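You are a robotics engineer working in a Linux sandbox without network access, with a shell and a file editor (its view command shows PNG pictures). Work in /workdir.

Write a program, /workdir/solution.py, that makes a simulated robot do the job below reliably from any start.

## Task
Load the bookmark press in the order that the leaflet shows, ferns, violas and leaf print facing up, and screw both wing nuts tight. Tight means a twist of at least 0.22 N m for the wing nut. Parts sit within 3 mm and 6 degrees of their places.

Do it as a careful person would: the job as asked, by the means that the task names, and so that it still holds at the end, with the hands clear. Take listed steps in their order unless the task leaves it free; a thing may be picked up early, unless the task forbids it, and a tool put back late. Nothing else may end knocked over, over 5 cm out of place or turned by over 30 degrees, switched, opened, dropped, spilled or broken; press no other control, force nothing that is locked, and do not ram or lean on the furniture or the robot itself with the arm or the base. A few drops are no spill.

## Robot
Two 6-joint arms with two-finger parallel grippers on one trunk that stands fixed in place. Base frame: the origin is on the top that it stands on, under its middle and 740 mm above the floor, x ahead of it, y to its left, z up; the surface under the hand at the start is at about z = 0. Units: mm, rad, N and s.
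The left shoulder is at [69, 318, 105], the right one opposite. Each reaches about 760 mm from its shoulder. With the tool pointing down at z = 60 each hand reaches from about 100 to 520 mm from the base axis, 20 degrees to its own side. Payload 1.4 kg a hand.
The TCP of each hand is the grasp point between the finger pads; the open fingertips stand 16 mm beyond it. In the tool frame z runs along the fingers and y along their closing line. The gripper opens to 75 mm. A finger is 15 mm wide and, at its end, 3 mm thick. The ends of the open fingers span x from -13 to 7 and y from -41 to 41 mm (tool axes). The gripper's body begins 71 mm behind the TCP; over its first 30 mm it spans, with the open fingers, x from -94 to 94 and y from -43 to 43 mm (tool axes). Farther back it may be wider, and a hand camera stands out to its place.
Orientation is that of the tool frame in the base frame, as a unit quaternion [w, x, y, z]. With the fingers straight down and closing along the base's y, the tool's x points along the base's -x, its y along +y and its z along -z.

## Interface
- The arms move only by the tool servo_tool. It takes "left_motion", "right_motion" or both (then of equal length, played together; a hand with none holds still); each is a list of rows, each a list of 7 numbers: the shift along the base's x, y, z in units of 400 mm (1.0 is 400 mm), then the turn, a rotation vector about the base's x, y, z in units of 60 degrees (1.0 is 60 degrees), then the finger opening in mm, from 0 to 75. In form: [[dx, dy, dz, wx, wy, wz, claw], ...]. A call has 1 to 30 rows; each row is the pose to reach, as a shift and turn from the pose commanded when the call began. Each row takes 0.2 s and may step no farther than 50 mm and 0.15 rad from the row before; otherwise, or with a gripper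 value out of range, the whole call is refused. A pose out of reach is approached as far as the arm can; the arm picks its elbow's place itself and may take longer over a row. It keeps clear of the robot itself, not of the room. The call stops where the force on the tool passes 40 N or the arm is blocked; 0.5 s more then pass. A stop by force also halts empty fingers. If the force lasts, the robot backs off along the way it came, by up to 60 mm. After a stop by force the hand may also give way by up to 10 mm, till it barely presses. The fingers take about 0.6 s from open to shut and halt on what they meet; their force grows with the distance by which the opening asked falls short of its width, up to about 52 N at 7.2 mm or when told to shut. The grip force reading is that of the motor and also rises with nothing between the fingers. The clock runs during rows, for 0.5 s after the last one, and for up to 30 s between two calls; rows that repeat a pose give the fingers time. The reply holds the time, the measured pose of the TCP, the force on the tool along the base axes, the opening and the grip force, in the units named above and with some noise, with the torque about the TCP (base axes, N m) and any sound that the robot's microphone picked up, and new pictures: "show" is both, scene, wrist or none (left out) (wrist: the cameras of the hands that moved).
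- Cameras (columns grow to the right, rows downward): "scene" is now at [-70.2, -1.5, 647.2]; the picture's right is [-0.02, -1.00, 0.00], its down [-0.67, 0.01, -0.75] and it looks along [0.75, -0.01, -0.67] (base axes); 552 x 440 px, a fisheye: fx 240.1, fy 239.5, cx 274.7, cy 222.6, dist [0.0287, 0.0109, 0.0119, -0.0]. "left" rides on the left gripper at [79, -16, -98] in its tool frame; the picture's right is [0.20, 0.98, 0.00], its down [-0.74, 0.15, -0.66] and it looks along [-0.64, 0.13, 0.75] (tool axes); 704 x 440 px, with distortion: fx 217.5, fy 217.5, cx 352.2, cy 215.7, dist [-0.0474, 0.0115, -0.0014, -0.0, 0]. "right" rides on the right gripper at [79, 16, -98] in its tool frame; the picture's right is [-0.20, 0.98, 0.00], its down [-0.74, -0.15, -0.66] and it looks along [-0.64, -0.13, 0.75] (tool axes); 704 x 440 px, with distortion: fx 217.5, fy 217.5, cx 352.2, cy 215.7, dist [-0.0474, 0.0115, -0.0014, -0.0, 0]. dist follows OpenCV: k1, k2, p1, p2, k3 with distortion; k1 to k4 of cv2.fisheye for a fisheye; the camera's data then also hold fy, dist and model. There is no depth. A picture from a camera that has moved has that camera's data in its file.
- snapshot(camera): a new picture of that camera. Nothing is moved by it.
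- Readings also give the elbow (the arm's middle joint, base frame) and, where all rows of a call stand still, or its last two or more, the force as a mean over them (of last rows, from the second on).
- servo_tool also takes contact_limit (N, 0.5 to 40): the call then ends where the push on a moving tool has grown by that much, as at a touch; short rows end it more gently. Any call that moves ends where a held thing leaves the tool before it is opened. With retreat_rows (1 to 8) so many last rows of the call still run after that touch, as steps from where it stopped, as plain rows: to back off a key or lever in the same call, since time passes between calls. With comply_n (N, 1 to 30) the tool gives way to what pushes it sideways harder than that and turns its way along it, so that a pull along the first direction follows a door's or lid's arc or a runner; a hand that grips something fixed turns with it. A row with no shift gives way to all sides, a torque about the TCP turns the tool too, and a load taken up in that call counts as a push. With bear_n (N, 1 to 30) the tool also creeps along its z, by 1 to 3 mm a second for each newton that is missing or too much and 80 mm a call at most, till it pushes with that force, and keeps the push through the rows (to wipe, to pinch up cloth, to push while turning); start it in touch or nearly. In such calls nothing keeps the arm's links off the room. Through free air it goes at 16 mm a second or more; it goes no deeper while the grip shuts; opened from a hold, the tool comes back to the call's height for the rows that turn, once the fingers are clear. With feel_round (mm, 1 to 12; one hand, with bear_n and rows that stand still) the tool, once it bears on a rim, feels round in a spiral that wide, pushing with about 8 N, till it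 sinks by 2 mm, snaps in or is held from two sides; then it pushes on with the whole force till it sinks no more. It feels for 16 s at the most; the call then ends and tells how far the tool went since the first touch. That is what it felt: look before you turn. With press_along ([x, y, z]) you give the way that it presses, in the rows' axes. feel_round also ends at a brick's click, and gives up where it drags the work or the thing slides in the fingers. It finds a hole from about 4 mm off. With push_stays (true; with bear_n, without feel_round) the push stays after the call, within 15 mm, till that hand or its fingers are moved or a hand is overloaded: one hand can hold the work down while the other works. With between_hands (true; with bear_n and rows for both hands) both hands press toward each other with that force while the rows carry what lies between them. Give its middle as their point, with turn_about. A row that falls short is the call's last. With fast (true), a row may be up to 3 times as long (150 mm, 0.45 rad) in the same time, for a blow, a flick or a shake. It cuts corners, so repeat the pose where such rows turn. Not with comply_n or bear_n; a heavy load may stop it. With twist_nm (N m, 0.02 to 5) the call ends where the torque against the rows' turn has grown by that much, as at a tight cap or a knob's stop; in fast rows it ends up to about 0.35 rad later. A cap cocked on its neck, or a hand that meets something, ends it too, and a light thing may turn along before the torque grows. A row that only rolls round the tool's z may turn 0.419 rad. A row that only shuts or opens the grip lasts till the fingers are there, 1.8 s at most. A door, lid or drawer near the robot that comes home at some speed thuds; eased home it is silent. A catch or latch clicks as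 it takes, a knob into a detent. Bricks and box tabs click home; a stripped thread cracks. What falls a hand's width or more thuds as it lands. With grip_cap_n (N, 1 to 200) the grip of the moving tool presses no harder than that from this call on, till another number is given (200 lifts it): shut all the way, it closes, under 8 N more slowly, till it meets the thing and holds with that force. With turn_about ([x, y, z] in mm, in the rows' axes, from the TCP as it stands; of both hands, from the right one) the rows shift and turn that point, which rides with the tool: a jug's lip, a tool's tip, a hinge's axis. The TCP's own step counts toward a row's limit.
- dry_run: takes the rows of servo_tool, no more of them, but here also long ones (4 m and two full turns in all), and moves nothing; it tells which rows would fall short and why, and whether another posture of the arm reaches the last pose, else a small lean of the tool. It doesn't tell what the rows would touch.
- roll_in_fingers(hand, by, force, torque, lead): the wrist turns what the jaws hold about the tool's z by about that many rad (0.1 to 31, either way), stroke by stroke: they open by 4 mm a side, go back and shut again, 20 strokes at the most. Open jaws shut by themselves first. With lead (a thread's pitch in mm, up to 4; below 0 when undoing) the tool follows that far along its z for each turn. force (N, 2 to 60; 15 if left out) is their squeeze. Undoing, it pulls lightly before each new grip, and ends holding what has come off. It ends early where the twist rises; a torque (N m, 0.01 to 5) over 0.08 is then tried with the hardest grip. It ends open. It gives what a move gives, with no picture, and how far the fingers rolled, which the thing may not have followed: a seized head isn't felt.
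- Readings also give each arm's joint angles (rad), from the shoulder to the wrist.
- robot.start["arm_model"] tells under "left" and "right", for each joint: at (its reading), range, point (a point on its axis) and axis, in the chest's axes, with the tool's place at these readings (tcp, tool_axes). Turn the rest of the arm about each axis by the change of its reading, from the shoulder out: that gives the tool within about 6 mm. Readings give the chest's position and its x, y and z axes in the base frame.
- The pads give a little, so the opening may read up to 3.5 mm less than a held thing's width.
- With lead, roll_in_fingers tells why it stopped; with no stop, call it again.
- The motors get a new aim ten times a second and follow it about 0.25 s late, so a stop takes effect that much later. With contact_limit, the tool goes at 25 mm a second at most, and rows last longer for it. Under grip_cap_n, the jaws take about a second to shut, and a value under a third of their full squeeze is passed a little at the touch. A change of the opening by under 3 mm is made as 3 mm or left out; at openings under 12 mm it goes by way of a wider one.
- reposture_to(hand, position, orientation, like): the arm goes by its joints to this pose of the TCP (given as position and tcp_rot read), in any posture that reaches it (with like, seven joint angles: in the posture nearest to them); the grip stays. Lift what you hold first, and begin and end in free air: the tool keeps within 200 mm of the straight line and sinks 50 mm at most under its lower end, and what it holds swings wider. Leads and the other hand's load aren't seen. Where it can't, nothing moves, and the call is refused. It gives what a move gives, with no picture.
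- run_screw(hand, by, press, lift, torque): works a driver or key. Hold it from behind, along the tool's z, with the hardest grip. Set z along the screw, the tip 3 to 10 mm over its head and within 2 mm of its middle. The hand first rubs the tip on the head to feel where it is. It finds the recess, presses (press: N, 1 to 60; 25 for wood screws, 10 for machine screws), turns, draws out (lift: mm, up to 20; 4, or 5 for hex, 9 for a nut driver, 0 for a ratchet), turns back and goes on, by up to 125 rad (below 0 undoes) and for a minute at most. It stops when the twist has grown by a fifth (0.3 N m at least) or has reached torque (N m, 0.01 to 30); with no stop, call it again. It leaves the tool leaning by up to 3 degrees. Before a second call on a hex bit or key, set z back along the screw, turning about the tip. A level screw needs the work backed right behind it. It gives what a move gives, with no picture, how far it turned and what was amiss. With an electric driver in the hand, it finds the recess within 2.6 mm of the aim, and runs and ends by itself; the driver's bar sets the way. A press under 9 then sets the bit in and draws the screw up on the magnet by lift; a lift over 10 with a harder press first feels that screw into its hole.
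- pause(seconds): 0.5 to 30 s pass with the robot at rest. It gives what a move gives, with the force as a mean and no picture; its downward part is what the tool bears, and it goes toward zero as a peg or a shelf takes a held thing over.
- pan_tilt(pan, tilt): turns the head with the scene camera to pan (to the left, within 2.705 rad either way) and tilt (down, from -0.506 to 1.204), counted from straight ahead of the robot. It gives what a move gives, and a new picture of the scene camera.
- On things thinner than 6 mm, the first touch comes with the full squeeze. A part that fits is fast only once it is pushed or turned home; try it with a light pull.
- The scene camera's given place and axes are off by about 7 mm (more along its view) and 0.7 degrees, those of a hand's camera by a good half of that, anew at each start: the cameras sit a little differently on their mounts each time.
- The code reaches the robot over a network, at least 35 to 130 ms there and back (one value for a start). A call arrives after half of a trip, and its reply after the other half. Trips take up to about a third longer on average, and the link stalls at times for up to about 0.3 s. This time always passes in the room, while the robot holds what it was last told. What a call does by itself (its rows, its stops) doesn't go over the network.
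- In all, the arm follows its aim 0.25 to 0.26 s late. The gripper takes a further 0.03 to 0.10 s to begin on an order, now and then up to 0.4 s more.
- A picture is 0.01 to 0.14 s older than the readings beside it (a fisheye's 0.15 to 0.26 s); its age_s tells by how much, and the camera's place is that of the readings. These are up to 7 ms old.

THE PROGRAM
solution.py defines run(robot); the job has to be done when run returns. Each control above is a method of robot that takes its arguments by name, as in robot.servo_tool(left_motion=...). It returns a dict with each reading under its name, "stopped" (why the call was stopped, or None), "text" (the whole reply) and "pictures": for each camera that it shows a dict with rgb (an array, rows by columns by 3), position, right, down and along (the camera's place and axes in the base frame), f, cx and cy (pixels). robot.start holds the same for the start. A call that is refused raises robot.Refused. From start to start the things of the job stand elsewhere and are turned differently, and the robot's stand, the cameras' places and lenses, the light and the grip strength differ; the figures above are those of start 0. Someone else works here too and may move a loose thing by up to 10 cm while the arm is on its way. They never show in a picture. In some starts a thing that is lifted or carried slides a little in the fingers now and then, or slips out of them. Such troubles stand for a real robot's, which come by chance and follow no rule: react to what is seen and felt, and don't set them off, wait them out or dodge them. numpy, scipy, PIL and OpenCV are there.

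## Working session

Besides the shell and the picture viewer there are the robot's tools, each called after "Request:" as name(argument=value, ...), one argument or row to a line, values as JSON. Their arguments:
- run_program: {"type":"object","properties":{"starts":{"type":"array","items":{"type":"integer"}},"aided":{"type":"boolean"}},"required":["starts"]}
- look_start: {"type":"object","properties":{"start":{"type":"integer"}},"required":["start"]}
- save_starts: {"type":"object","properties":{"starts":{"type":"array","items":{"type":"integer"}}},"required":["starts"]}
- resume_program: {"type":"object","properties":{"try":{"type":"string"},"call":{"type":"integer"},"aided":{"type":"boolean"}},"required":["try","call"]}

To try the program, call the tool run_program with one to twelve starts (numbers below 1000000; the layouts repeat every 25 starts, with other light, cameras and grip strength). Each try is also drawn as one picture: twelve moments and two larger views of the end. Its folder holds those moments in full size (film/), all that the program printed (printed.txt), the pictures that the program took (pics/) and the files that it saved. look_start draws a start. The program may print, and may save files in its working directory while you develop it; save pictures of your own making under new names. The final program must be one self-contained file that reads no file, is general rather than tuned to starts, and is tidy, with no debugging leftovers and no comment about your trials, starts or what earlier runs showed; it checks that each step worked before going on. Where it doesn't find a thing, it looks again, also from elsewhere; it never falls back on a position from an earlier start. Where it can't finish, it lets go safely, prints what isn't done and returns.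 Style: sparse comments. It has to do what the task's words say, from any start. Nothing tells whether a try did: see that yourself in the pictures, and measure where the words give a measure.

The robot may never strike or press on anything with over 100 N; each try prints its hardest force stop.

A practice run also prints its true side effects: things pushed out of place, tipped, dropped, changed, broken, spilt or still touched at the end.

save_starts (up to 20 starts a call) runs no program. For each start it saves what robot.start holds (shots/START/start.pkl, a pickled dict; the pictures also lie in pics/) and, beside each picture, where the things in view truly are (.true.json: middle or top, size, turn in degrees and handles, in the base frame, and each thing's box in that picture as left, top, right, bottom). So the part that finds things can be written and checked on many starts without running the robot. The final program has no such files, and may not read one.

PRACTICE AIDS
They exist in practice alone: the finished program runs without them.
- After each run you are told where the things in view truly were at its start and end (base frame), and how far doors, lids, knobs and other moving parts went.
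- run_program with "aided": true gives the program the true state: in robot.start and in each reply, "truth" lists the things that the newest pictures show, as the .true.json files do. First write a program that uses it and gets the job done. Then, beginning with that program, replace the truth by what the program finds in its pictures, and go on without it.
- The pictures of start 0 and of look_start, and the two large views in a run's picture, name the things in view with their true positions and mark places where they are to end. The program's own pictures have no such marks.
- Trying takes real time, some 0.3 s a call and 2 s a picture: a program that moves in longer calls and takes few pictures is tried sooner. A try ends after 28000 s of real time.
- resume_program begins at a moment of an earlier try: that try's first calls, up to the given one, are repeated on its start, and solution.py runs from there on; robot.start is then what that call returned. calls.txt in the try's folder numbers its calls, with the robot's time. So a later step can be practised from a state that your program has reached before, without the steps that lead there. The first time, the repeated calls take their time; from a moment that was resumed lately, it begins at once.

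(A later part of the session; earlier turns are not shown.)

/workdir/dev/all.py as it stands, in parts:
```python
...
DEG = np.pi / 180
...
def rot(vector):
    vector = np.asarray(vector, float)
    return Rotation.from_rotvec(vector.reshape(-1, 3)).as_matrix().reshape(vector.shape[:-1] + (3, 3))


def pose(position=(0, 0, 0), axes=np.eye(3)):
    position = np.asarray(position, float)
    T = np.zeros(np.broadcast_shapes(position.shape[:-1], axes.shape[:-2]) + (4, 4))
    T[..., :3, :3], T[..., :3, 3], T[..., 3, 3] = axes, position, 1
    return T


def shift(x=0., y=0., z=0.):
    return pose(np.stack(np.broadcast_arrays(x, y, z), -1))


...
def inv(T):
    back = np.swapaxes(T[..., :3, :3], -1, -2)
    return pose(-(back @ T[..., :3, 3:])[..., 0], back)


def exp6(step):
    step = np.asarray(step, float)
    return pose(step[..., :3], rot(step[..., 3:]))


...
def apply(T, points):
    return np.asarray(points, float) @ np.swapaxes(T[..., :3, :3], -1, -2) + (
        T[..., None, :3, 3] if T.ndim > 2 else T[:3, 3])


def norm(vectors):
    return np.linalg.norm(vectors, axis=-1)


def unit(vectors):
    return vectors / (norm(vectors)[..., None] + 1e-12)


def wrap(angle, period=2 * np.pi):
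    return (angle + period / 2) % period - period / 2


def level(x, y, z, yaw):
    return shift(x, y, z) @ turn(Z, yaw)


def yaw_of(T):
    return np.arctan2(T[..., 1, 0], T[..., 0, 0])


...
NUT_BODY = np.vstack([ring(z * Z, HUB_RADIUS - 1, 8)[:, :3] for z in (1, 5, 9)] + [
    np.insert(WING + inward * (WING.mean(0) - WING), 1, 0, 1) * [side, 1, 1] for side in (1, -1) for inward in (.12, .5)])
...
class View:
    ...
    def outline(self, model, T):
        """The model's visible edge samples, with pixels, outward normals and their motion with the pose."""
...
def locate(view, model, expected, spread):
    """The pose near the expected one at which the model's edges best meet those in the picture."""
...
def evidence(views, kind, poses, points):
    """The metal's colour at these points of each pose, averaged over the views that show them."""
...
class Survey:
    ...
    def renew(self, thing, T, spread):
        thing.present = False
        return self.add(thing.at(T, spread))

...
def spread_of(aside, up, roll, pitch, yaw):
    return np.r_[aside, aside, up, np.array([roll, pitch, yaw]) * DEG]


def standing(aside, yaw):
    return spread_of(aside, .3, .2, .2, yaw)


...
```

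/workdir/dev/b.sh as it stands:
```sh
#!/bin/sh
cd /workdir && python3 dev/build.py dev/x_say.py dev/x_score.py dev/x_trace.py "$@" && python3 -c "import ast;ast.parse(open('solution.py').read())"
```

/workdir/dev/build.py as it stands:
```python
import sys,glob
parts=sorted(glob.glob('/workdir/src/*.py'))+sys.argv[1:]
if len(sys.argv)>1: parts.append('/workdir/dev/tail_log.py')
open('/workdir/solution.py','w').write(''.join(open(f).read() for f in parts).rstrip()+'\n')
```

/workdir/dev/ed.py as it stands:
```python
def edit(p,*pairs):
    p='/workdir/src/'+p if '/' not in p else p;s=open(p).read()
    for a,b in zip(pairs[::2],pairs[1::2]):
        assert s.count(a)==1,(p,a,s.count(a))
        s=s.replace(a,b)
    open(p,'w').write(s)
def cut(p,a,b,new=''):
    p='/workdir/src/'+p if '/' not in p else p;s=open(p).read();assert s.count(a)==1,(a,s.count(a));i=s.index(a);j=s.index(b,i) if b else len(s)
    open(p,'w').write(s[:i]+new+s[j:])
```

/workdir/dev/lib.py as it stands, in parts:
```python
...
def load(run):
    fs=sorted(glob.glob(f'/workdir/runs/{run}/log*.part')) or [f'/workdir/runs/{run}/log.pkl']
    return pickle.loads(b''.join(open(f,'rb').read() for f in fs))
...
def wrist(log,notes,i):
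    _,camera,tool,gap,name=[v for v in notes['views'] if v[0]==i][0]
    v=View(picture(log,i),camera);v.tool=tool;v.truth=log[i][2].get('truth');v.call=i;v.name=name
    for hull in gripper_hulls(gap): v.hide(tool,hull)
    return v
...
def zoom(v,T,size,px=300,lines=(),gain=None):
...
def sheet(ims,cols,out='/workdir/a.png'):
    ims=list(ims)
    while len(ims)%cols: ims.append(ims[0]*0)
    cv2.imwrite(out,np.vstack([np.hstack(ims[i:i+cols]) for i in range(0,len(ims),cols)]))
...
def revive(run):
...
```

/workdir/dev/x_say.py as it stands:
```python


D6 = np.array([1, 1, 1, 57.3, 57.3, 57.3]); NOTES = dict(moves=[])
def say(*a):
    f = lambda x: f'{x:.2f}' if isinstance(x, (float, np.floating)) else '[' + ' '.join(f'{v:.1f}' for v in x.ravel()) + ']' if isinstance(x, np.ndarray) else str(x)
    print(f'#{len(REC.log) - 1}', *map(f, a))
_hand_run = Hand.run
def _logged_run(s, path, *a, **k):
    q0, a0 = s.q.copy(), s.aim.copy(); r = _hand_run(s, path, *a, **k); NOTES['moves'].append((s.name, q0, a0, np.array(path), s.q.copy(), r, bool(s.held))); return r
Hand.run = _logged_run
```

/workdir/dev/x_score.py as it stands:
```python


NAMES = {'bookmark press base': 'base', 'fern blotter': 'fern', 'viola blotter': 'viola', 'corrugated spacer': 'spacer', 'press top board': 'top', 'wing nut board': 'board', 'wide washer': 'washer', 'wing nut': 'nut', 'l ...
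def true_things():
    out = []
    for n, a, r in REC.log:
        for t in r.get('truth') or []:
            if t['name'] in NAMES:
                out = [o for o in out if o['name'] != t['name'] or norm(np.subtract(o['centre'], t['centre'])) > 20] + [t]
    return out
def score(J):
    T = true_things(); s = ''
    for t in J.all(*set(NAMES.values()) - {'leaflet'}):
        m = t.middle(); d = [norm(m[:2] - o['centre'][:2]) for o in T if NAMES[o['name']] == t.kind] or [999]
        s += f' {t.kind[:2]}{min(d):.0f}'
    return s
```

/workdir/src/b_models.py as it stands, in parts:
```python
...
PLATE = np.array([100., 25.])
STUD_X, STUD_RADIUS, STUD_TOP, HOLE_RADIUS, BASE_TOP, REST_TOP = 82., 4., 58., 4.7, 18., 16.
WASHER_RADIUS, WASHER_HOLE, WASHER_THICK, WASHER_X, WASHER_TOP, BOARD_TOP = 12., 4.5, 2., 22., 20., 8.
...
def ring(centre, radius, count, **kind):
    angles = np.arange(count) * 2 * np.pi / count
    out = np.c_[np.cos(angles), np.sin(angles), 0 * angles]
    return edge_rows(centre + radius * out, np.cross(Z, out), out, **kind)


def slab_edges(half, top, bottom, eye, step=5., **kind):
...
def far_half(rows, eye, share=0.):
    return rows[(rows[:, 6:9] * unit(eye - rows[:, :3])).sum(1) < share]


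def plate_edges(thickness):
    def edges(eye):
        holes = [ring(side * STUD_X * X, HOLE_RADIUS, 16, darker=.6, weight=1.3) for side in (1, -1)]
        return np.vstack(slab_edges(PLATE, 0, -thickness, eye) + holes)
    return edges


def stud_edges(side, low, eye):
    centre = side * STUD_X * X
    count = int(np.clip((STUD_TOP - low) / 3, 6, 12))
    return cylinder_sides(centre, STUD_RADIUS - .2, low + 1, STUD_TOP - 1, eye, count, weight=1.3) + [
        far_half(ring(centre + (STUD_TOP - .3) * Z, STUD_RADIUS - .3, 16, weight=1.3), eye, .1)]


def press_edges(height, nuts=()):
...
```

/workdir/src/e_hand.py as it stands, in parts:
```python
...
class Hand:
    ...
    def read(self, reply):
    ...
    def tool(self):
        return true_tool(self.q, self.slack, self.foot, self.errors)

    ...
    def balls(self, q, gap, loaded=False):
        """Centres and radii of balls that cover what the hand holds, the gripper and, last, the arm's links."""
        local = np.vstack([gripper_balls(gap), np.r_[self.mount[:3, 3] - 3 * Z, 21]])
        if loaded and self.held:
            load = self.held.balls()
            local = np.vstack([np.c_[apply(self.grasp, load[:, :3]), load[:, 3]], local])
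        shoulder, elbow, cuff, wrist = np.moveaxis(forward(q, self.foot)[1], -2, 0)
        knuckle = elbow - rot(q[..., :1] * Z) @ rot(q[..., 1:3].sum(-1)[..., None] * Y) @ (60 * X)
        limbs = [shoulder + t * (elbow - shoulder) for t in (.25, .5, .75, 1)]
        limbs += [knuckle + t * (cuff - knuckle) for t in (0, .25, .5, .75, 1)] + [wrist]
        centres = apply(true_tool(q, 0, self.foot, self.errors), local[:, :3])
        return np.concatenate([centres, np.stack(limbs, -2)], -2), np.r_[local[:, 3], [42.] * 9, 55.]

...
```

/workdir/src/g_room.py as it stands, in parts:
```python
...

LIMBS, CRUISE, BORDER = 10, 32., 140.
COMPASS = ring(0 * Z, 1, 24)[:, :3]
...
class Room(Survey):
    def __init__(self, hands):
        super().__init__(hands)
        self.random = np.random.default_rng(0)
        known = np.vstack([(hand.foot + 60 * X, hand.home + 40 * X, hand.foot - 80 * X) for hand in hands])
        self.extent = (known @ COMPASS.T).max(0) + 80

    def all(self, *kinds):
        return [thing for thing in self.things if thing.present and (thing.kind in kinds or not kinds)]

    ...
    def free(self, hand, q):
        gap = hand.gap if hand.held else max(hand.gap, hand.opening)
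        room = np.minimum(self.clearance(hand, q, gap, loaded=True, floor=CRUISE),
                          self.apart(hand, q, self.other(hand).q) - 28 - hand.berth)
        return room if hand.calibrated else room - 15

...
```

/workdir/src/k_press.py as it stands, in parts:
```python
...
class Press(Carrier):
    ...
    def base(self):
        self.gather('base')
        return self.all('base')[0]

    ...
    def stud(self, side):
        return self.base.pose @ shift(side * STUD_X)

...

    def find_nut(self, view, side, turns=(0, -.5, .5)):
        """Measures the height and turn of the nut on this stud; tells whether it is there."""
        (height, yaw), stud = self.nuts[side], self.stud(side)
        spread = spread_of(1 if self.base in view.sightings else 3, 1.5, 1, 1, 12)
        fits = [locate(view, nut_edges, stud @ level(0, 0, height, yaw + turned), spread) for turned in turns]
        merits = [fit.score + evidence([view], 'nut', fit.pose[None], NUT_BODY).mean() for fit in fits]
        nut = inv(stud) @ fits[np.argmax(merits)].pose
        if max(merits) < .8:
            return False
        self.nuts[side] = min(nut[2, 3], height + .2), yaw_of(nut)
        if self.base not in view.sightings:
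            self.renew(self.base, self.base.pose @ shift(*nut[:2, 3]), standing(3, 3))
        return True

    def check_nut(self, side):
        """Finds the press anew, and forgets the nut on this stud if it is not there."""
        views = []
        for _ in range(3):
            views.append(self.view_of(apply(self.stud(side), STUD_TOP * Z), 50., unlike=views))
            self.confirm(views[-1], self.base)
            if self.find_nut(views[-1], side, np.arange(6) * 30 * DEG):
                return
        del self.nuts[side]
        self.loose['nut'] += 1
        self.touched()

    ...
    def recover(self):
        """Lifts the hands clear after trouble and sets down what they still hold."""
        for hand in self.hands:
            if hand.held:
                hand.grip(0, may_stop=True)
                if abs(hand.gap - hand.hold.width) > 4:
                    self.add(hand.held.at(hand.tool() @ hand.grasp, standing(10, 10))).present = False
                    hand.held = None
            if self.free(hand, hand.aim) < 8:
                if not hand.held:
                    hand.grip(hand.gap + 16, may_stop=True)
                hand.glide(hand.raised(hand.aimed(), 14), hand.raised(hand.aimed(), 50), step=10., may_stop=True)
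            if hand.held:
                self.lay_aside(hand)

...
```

View /workdir/a.png

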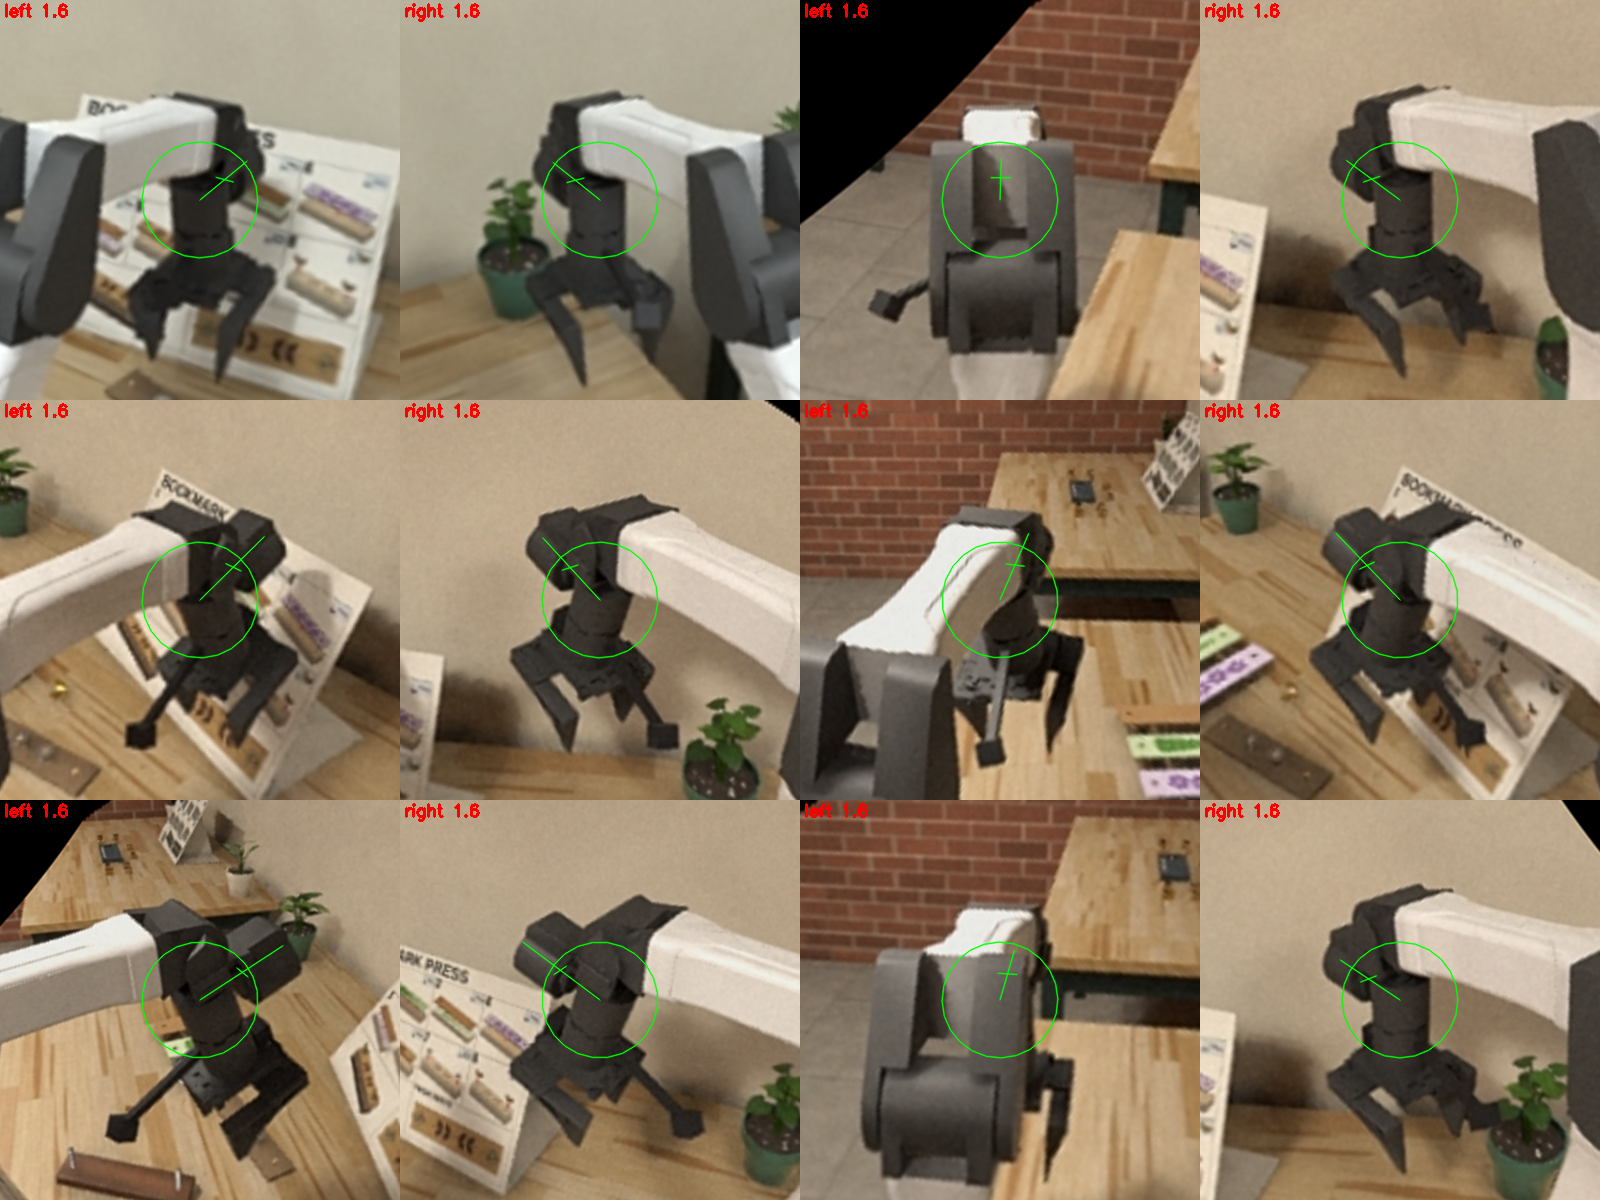

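```bash
cd /workdir; rm -rf runs/00* runs/01* runs/02* runs/03[0-7]_* runs/04[012]_*; cat > dev/e15.py <<'E'
exec(open('/workdir/dev/ed.py').read())
edit('e_hand.py',
"""        limbs += [knuckle + t * (cuff - knuckle) for t in (0, .25, .5, .75, 1)] + [wrist]
""","""        limbs += [knuckle + t * (cuff - knuckle) for t in (0, .25, .5, .75, 1)] + [motor, wrist]
""",
"""        limbs = [shoulder + t""","""        motor = wrist - rot(q[..., :1] * Z) @ rot(q[..., 1:4].sum(-1)[..., None] * Y) @ (72 * X)
        limbs = [shoulder + t""",
"[42.] * 9, 55.]","[42.] * 10, 50.]")
edit('g_room.py',"LIMBS, CRUISE, BORDER = 10, 32., 140.","LIMBS, CRUISE, BORDER = 11, 32., 140.","hand.home + 40 * X","hand.home + 75 * X")
edit('b_models.py',
"""    def edges(eye):
        studs = [rows for side in (1, -1) if side not in nuts for rows in stud_edges(side, height, eye)]
        return np.vstack(slab_edges(PLATE, height - .3, 0, eye, darker=.6 * (height == BASE_TOP)) + studs)
    return edges
""",
"""    def edges(eye):
        slab, marks = np.vstack(slab_edges(PLATE, height - .3, 0, eye, darker=.6 * (height == BASE_TOP))), []
        for side in (1, -1):
            if side in nuts:
                seat = np.array([side * STUD_X, 0, height])
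                sight = slab[:, None, :3] + np.arange(0, 70, 5)[:, None] * unit(eye - slab[:, :3])[:, None] - seat
                slab = slab[~((norm(sight[..., :2]) < 21) & (abs(sight[..., 2] - 18) < 14)).any(1)]
                marks.append(far_half(ring(seat, WASHER_RADIUS, 36, weight=1.5), 2 * seat - eye, .1))
            else:
                marks += stud_edges(side, height, eye)
        return np.vstack([slab] + marks)
    return edges
""")
edit('k_press.py',"if self.free(hand, hand.aim) < 8:","if self.free(hand, hand.aim) < 13:")
E
python3 dev/e15.py; cd dev; cat > q1.py <<'E'
from lib import *
J,log,notes=revive('043_start115');h=J.hands[0];L=J.all('leaflet')[0]
for i in (247,249,252):
    h.read(log[i][2]);c,r=h.balls(h.q,9.5);d=apply(inv(L.pose),c)[:,2]-r;print(i,d[-2])
J,log,notes=revive('039_start18');h=J.hands[1];n=np.array([1,-1,0])/2**.5
for i in (0,72,74,75,76):
    h.read(log[i][2]);c,r=h.balls(h.q,75);print(i,(c@n+r)[-2])
E
python3 q1.py
cat > q3.py <<'E'
"base fits in the views taken while turning the nuts: old against new model"
from lib import *
import re
def old(height,nuts):
    def edges(eye):
        studs = [rows for side in (1, -1) if side not in nuts for rows in stud_edges(side, height, eye)]
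        return np.vstack(slab_edges(PLATE, height - .3, 0, eye, darker=.6 * (height == BASE_TOP)) + studs)
    return edges
rng=np.random.default_rng(0);ims=[]
for run in sys.argv[1:]:
    log,notes=load(run);calls=[int(l.split()[0][1:]) for l in notes['lines'] if re.match(r'#\d+   nut ',l)][::4]
    B=[t[1] for t in notes['things'] if t[0]=='base' and t[3]==46][1]
    c0=[int(l.split()[0][1:]) for l in notes['lines'] if 'dropped' in l][5];t0=[t for t in log[c0][2]['truth'] if 'base' in t['name']][0];off=B[:2,3]-t0['centre'][:2];res=[]
    for c in calls:
        v=wrist(log,notes,c);t=[t for t in v.truth if 'base' in t['name'] or 'top' in t['name']]
        if not t: continue
        t=t[0];T=level(*(t['centre'][:2]+off),B[2,3],yaw_of(B)+wrap((t['yaw']-t0['yaw'])*DEG,np.pi))
        side=int(np.sign(apply(inv(T),v.tool[:3,3])[0]));nuts=(1,) if side==1 else (1,-1);row=[]
        E=T@exp6(rng.normal(size=6)*standing(2,1))
        for m in (old,press_edges):
            f=locate(v,m(46.,nuts),E,2*standing(2,1));d=apply(inv(T)@f.pose,(side*82,0,46))-(side*82,0,46);row+=[f.score,f.share,d[0]*side,d[1]]
        res.append(row)
    rows,where,*_=v.outline(m(46.,nuts),f.pose);ims.append(zoom(v,f.pose@shift(side*82,0,46),110,320,[rows[:,:3]-(side*82,0,46)]))
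    res=np.array(res);print(run,len(res),'mean',res.mean(0),'sd',res.std(0)[[2,3,6,7]],'min',res.min(0)[[4,5]])
sheet(ims,4)
E
python3 q3.py $(ls ../runs | grep 043)
```

```text
247 -4.6533910440973045
249 -15.700549540152792
252 -19.128558256007295
0 553.5041570280847
72 583.242194767831
74 621.2889500221615
75 621.5294350234561
76 622.2609208701406
043_start105 7 mean [ 0.63  0.64 -0.07  0.68  0.64  0.68  0.18  0.06] sd [0.71 0.63 0.71 0.79] min [0.57 0.5 ]
043_start108 7 mean [ 0.58  0.71  0.34 -0.19  0.6   0.75  0.47  0.32] sd [0.6  3.23 0.42 1.24] min [0.54 0.56]
043_start109 7 mean [ 0.66  0.68  0.22 -0.06  0.66  0.69  0.24  0.21] sd [0.63 0.27 0.53 0.4 ] min [0.56 0.53]
043_start111 7 mean [ 0.4   0.56 -0.29 -0.46  0.45  0.62  0.11 -0.3 ] sd [0.55 0.53 0.35 0.46] min [0.37 0.56]
043_start112 7 mean [ 0.5   0.63 -0.32  0.85  0.48  0.64 -0.32  0.9 ] sd [0.61 0.42 0.55 0.42] min [0.42 0.55]
043_start113 7 mean [ 0.53  0.49  0.01 -0.77  0.5   0.52  0.35 -1.26] sd [0.56 1.29 1.22 0.74] min [0.33 0.5 ]
043_start114 2 mean [ 0.63  0.42 -3.35  1.9   0.59  0.5  -0.95  1.54] sd [6.19 0.14 0.85 0.27] min [0.58 0.49]
043_start115 7 mean [0.64 0.54 0.08 0.63 0.64 0.55 0.15 0.83] sd [0.67 0.91 1.29 0.86] min [0.57 0.54]
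```

View /workdir/a.png

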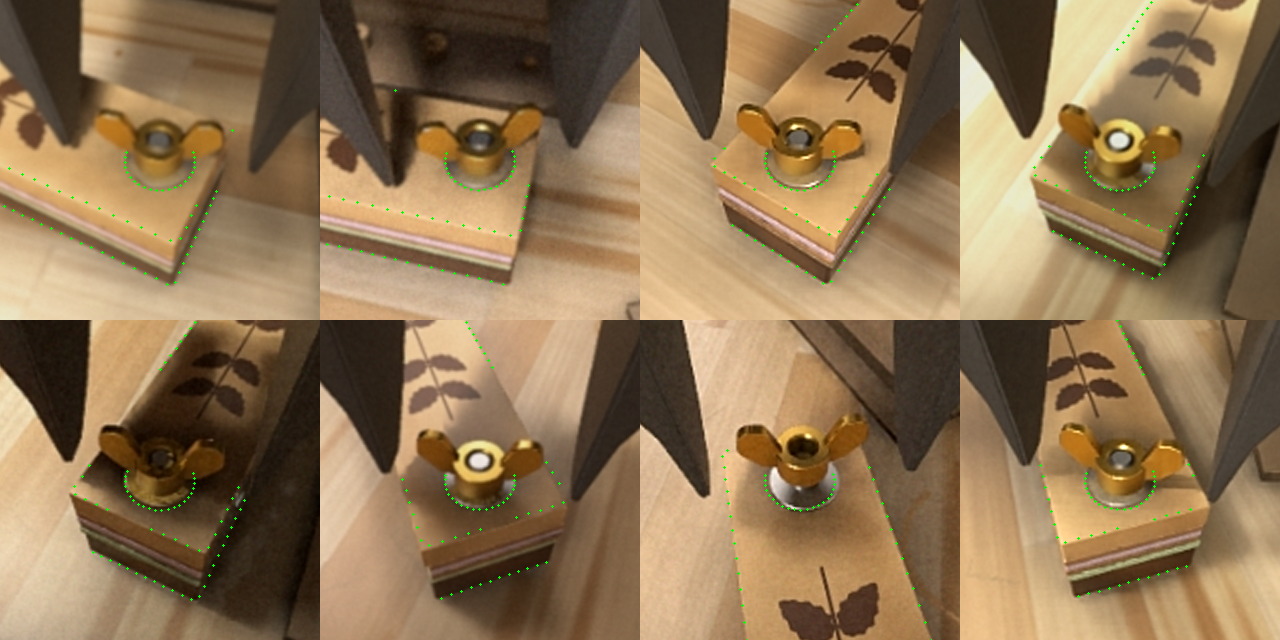

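```bash
cd /workdir; cat > dev/e15.py <<'E'
exec(open('/workdir/dev/ed.py').read())
edit('e_hand.py',"(72 * X)","(70 * X)")
cut('k_press.py',"    def find_nut(self","    def check_nut",
'''    def find_nut(self, view, side, turns=(0, -.5, .5)):
        """Measures the height and turn of the nut on this stud; tells whether it is there."""
        (height, yaw), stud, found = self.nuts[side], self.stud(side), []
        for turned, aside in itertools.product(turns, (1, 4) if self.base in view.sightings else (3,)):
            fit = locate(view, nut_edges, stud @ level(0, 0, height, yaw + turned), spread_of(aside, 1.5, 1, 1, 12))
            brass = evidence([view], 'nut', fit.pose[None], NUT_BODY).mean()
            found.append((fit.score + brass - .12 * (aside == 4), aside, inv(stud) @ fit.pose))
        merit, aside, nut = max(found, key=lambda item: item[0])
        if merit < .8:
            return False
        self.nuts[side] = min(nut[2, 3], height + .2), yaw_of(nut)
        if aside > 1:
            self.renew(self.base, self.base.pose @ shift(*nut[:2, 3]), standing(3, 3))
        return True

''')
E
python3 dev/e15.py; grep -h "  nut True" runs/043_start113/trace.txt | cut -c1-120 | head -16;  cd dev; (python3 p1.py 0 1 2 3 4 5 6 7 8 9 10 11 12 > /tmp/p1a.txt) & python3 p1.py 13 14 15 16 17 18 19 20 21 22 23 24 > /tmp/p1b.txt; wait; cat /tmp/p1a.txt /tmp/p1b.txt | sed -E 's/ (fe|sp|vi|to|wa):[lr][0-9]+//g'
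```

```text
#308   nut True 53.56 2.93 0.56/0.43/0.5 [-0.9 2.5 -0.9] T0/0/-94 T55/0/1
#318   nut True 52.93 -0.56 0.61/0.43/0.4 [0.5 0.4 0.0] T0/0/-94 T54/0/-179
#328   nut True 52.45 0.85 0.59/0.43/0.5 [0.2 -0.2 0.0] T0/0/-94 T53/0/1
#338   nut True 51.95 -0.41 0.60/0.43/0.5 [-0.8 0.1 -0.1] T0/0/-94 T53/0/-179
#348   nut True 50.80 0.33 0.60/0.43/0.4 [1.6 0.3 0.1] T0/0/-94 T52/0/1
#358   nut True 50.38 0.36 0.62/0.43/0.4 [-1.1 -0.1 -0.1] T0/0/-94 T52/0/-178
#393   nut True 49.95 0.48 0.62/0.43/0.2 [0.1 0.2 -0.2] T0/0/-94 T51/0/2
#428   nut True 49.53 0.19 0.63/0.43/0.1 [-0.2 -0.0 -0.1] T0/0/-94 T50/0/-178
#463   nut True 48.77 0.21 0.62/0.43/0.2 [0.1 -0.1 -0.2] T0/0/-95 T50/0/1
#498   nut True 48.35 0.55 0.63/0.42/0.4 [0.1 0.0 0.0] T0/0/-95 T49/0/-179
#533   nut True 47.46 0.34 0.67/0.43/0.4 [-0.2 -0.4 -0.4] T0/0/-95 T48/0/1
#568   nut True 47.03 0.72 0.66/0.43/0.4 [0.6 0.1 0.1] T0/0/-95 T48/0/-178
#576   nut True 47.09 0.80 0.70/0.42/0.3 [0.1 -1.1 0.0] T0/0/-95 T48/0/172
#642   nut True 54.80 0.56 0.48/0.54/1.1 [-0.2 -0.1 0.0] T0/0/-94 T55/0/-34 T48/0/169
#652   nut True 54.37 0.34 0.45/0.58/1.5 [-0.6 0.3 0.0] T0/0/-94 T54/0/147 T48/0/169
#662   nut True 53.95 0.23 0.43/0.58/1.0 [0.6 -0.1 -0.0] T0/0/-95 T53/0/-33 T48/0/169
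0 nu:l6W30/50/10>l3 nu:l9H0/61/29>l3 6s
1 nu:r6W25/38/27>l4 nu:r7W45/24/21>l3 9s
2 base r8 36mm 2deg nu:r6W45/26/19>r3 nu:r6W35/47/8>r3 20s
3 base l7 63mm -26deg nu:l6W10/50/30>l3 nu:l9H0/60/30>l4 14s
4 nu:r7W10/47/33>r4 nu:r8H5/59/31>l4 9s
5 base l5 41mm -17deg(x-28 z-10 p0 l12) nu:l6W20/52/18>l3 nu:l8H10/60/30>l3 16s
6(x-72 z-7 p23 l11) nu:l7W25/39/26>l3 nu:l9H5/57/33>l3 6s
7 base l4 23mm -4deg(x-28 z-6 p23 l0) nu:l7H0/59/31>l3 nu:l8H0/61/29>l3 8s
8 nu:r6W15/51/24>r3 nu:r7W10/52/28>r3 6s
9 base l7 43mm -6deg nu:l7W25/47/18>l3 nu:l9H5/59/31>l3 18s
10(x14 z-9 p0 l9) nu:r8H10/64/27>r3 3s
11(x-72 z-6 p23 l0) nu:l6H0/61/29>l3 nu:l7H0/63/27>l3 3s
12(x-28 z-7 p0 l12) nu:l7W20/38/32>l3 nu:l7H0/60/30>l3 5s
13(x0 z-8 p23 l5) nu:l7H0/57/33>l3 nu:l7H0/60/30>l3 8s
14 base r6 11mm -8deg nu:r7H0/61/29>r3 nu:r7H0/58/32>r3 14s
15 nu:l8H0/62/28>l3 nu:l5H0/0/90>l7W15/49/26>l3 11s
16(x-20 z-7 p18 l8) nu:l6W40/38/12>l3 nu:l7H0/59/31>l3 5s
17 base l4 13mm -2deg(x-72 z-6 p23 l0) nu:l6W45/34/11>l3 nu:l8H5/59/31>l3 8s
18(x-48 z-6 p23 l0) sp:drag75/36>l9(x-72 z-7 p18 l3) nu:l6W35/42/13>l3 nu:l9H15/63/28>l3 5s
19 base l7 68mm 21deg nu:l6W40/32/18>l3 nu:l6W25/37/28>l3 12s
20 nu:l6W40/38/12>l3 nu:l8H0/59/31>l3 7s
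21 base l8 44mm -51deg nu:r6W45/35/10>l4 nu:l6W35/38/17>l3 20s
22 base r8 27mm 59deg nu:l9H0/58/32>r4 nu:l9H10/60/30>l3 13s
23 sp:drag75/30>l6 nu:l7H0/60/30>l3 5s
24 sp:drag75/36>l7 nu:l6W30/39/21>l3 nu:l8H5/59/31>l3 6s
```

```bash
cd /workdir; grep -c "aside == 4" src/k_press.py; for r in runs/043*; do echo "== $r"; grep -E "pick nut|set down nut|TROUBLE" $r/trace.txt | grep -v "no clear way" | cut -c1-130 | grep -v " 58.[0-9]\] "; done; sed -n '/#556/,/#576 search/p' runs/043_start112/trace.txt | cut -c1-150 | head -14; sed -n '/#527 pick/,/#539/p' runs/043_start111/trace.txt | cut -c1-150
```

```text
1
== runs/043_start105
#275 pick nut 38.60 left 6.13 [416.3 206.2 8.9] 24.87 -> [368.9 320.4 3.6] 41.31
#304 set down nut [0.2 0.2 57.3] [1.2 -3.9 -3.6]
#645 pick nut 9.50 left 7.95 [419.3 34.7 8.0] 7.47 -> [386.1 277.1 4.0] 63.76
#656 pick nut 9.50 left 9.67 [408.7 -57.0 7.9] 36.77 -> [356.9 304.4 4.7] 59.49
#689 set down nut [0.9 -0.4 57.3] [0.2 0.2 -4.6]
== runs/043_start108
#281 pick nut 38.60 right 6.11 [497.2 -145.8 8.7] 40.09 -> [313.8 -403.6 2.8] 32.64
#309 set down nut [-0.6 -0.2 57.3] [0.7 -4.6 -2.7]
#612 pick nut 9.50 right 5.07 [191.7 -212.3 7.7] 34.44 -> [325.3 -376.5 8.6] 20.00
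#634 pick nut 9.50 right 7.95 [188.8 -215.1 8.3] 1.13 -> [326.9 -333.7 4.2] 62.35
#666 set down nut [0.4 0.5 57.3] [-0.5 -3.7 -4.3]
#666 pick nut 38.60 right 3.07 [326.5 -337.3 8.6] 0.65 -> [399.5 -270.5 57.6] 0.57
== runs/043_start109
#244 pick nut 38.60 left 6.09 [232.0 51.6 9.0] 24.93 -> [431.1 252.7 3.5] 42.22
#273 set down nut [0.6 -0.1 57.3] [-1.1 -2.3 -3.4]
#510 pick nut 9.50 left 7.22 [334.9 55.2 8.6] 19.17 -> [430.2 258.7 4.8] 57.41
#543 set down nut [0.0 -0.1 57.3] [-2.1 -1.1 -4.6]
#543 pick nut 38.60 left 3.05 [428.1 257.6 9.0] 0.12 -> [141.2 129.0 57.5] 0.22
== runs/043_start111
#98 TROUBLE the left arm was stopped: stopped in row 7 (left hand): the held thing left the tool; the commanded pose is now the me
#235 pick nut 38.60 left 5.76 [349.9 336.2 7.9] 20.57 -> [278.9 480.1 4.1] 42.67
#265 set down nut [-0.1 0.2 57.3] [1.2 -1.3 -4.0]
#528 pick nut 9.50 left 7.12 [436.3 115.3 9.3] 4.86 -> [331.0 374.9 4.7] 58.06
#537 TROUBLE the fingers missed the nut pick_up/fetch/thread_on/start_nut/screw
#548 pick nut 9.50 left 7.73 [496.3 163.1 8.0] 33.42 -> [305.2 400.0 4.3] 60.96
#583 set down nut [-0.3 0.5 57.3] [-2.4 2.9 -4.6]
#583 pick nut 38.60 left 2.67 [302.9 402.8 8.5] 0.53 -> [291.4 168.1 57.7] 0.59
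== runs/043_start112
#87 TROUBLE the left arm was stopped: stopped in row 7 (left hand): the held thing left the tool; the commanded pose is now the me
#250 pick nut 38.60 left 6.96 [245.1 325.6 8.8] 40.59 -> [331.0 423.8 2.0] 38.23
#279 set down nut [1.0 -0.1 57.3] [0.7 -0.5 -1.9]
#554 pick nut 38.60 left 7.49 [488.1 208.0 9.0] 4.82 -> [285.3 -47.5 4.8] 52.18
#564 TROUBLE there is no place for the nut lay_aside/fetch/thread_on/start_nut/screw
#582 set down nut [-19.2 54.0 -0.6] [-2.0 -2.2 -0.3]
#582 pick nut 9.50 left 8.66 [303.5 424.9 8.2] 9.57 -> [318.5 366.8 4.4] 60.80
#616 set down nut [-0.0 0.4 57.3] [-1.1 1.9 -4.1]
== runs/043_start113
#252 pick nut 9.50 left 6.95 [437.5 132.6 9.2] 0.90 -> [279.6 -12.8 4.4] 60.61
#284 set down nut [-0.9 0.5 57.3] [-2.6 0.5 -4.4]
#586 pick nut 9.50 left 7.02 [417.1 40.4 8.8] 1.02 -> [288.9 9.8 4.4] 60.79
#617 set down nut [0.0 0.3 57.3] [-2.3 1.1 -4.6]
#617 pick nut 38.60 left 3.07 [273.1 -9.5 9.0] 0.29 -> [270.2 190.8 57.6] 0.17
== runs/043_start114
#280 pick nut 38.60 right 6.61 [426.4 -316.1 8.7] 15.14 -> [364.9 -434.3 4.2] 46.71
#307 set down nut [-0.0 0.4 57.3] [2.1 3.6 -4.2]
#334 TROUBLE the nut is not on its stud watch_nut/run_down/screw/attempt/run
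#346 TROUBLE the nut is not on its stud watch_nut/run_down/screw/attempt/run
#355 TROUBLE the nut is not on its stud watch_nut/run_down/screw/attempt/run
#357 TROUBLE the left camera does not find the parts calibrate/view_of/check_nut/screw/attempt
#359 TROUBLE the left camera does not find the parts calibrate/view_of/check_nut/screw/attempt
== runs/043_start115
#235 pick nut 9.50 left 7.92 [420.3 197.4 8.3] 9.35 -> [373.4 507.1 4.8] 57.71
#266 set down nut [-0.1 47.8 -31.7] [-4.4 14.7 7.7]
#266 pick nut 9.50 left 8.52 [234.2 334.1 8.9] 0.34 -> [280.7 -55.2 4.6] 59.13
#299 set down nut [0.9 0.2 57.3] [-0.7 1.8 -4.4]
#299 pick nut 38.60 left 3.32 [280.2 -53.4 8.9] 0.95 -> [289.9 379.2 57.9] 0.19
#524 pick nut 9.50 left 9.95 [368.9 529.2 7.9] 38.57 -> [313.8 -131.4 4.4] 62.32
#560 set down nut [-0.3 -0.0 57.3] [1.9 2.3 -4.1]
#560 pick nut 38.60 left 5.67 [315.7 -129.2 9.1] 0.35 -> [289.1 214.4 57.6] 0.14
#556   see nut True 0.56/1.00/0.6  0.67
#561   creep 0.08 0.55
#564   held 0.61 [0.5 -0.7 -0.2 1.3 0.7 2.0] 38.90 [0.1 0.6 -0.4]
#564 picked True 38.90
#564 TROUBLE there is no place for the nut lay_aside/fetch/thread_on/start_nut/screw
#568   held 0.67 [0.2 -0.6 0.5 0.8 -0.7 0.9] 38.90 [0.4 0.2 0.5]
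#572   creep 0.34 0.30
#576 search nut
```

```bash
cd /workdir; dev/b.sh; cp -r src /tmp/src_bak_8a; ls -la solution.py
```

```text
-rw-r--r-- 1 agent agent 122612 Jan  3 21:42 solution.py
```

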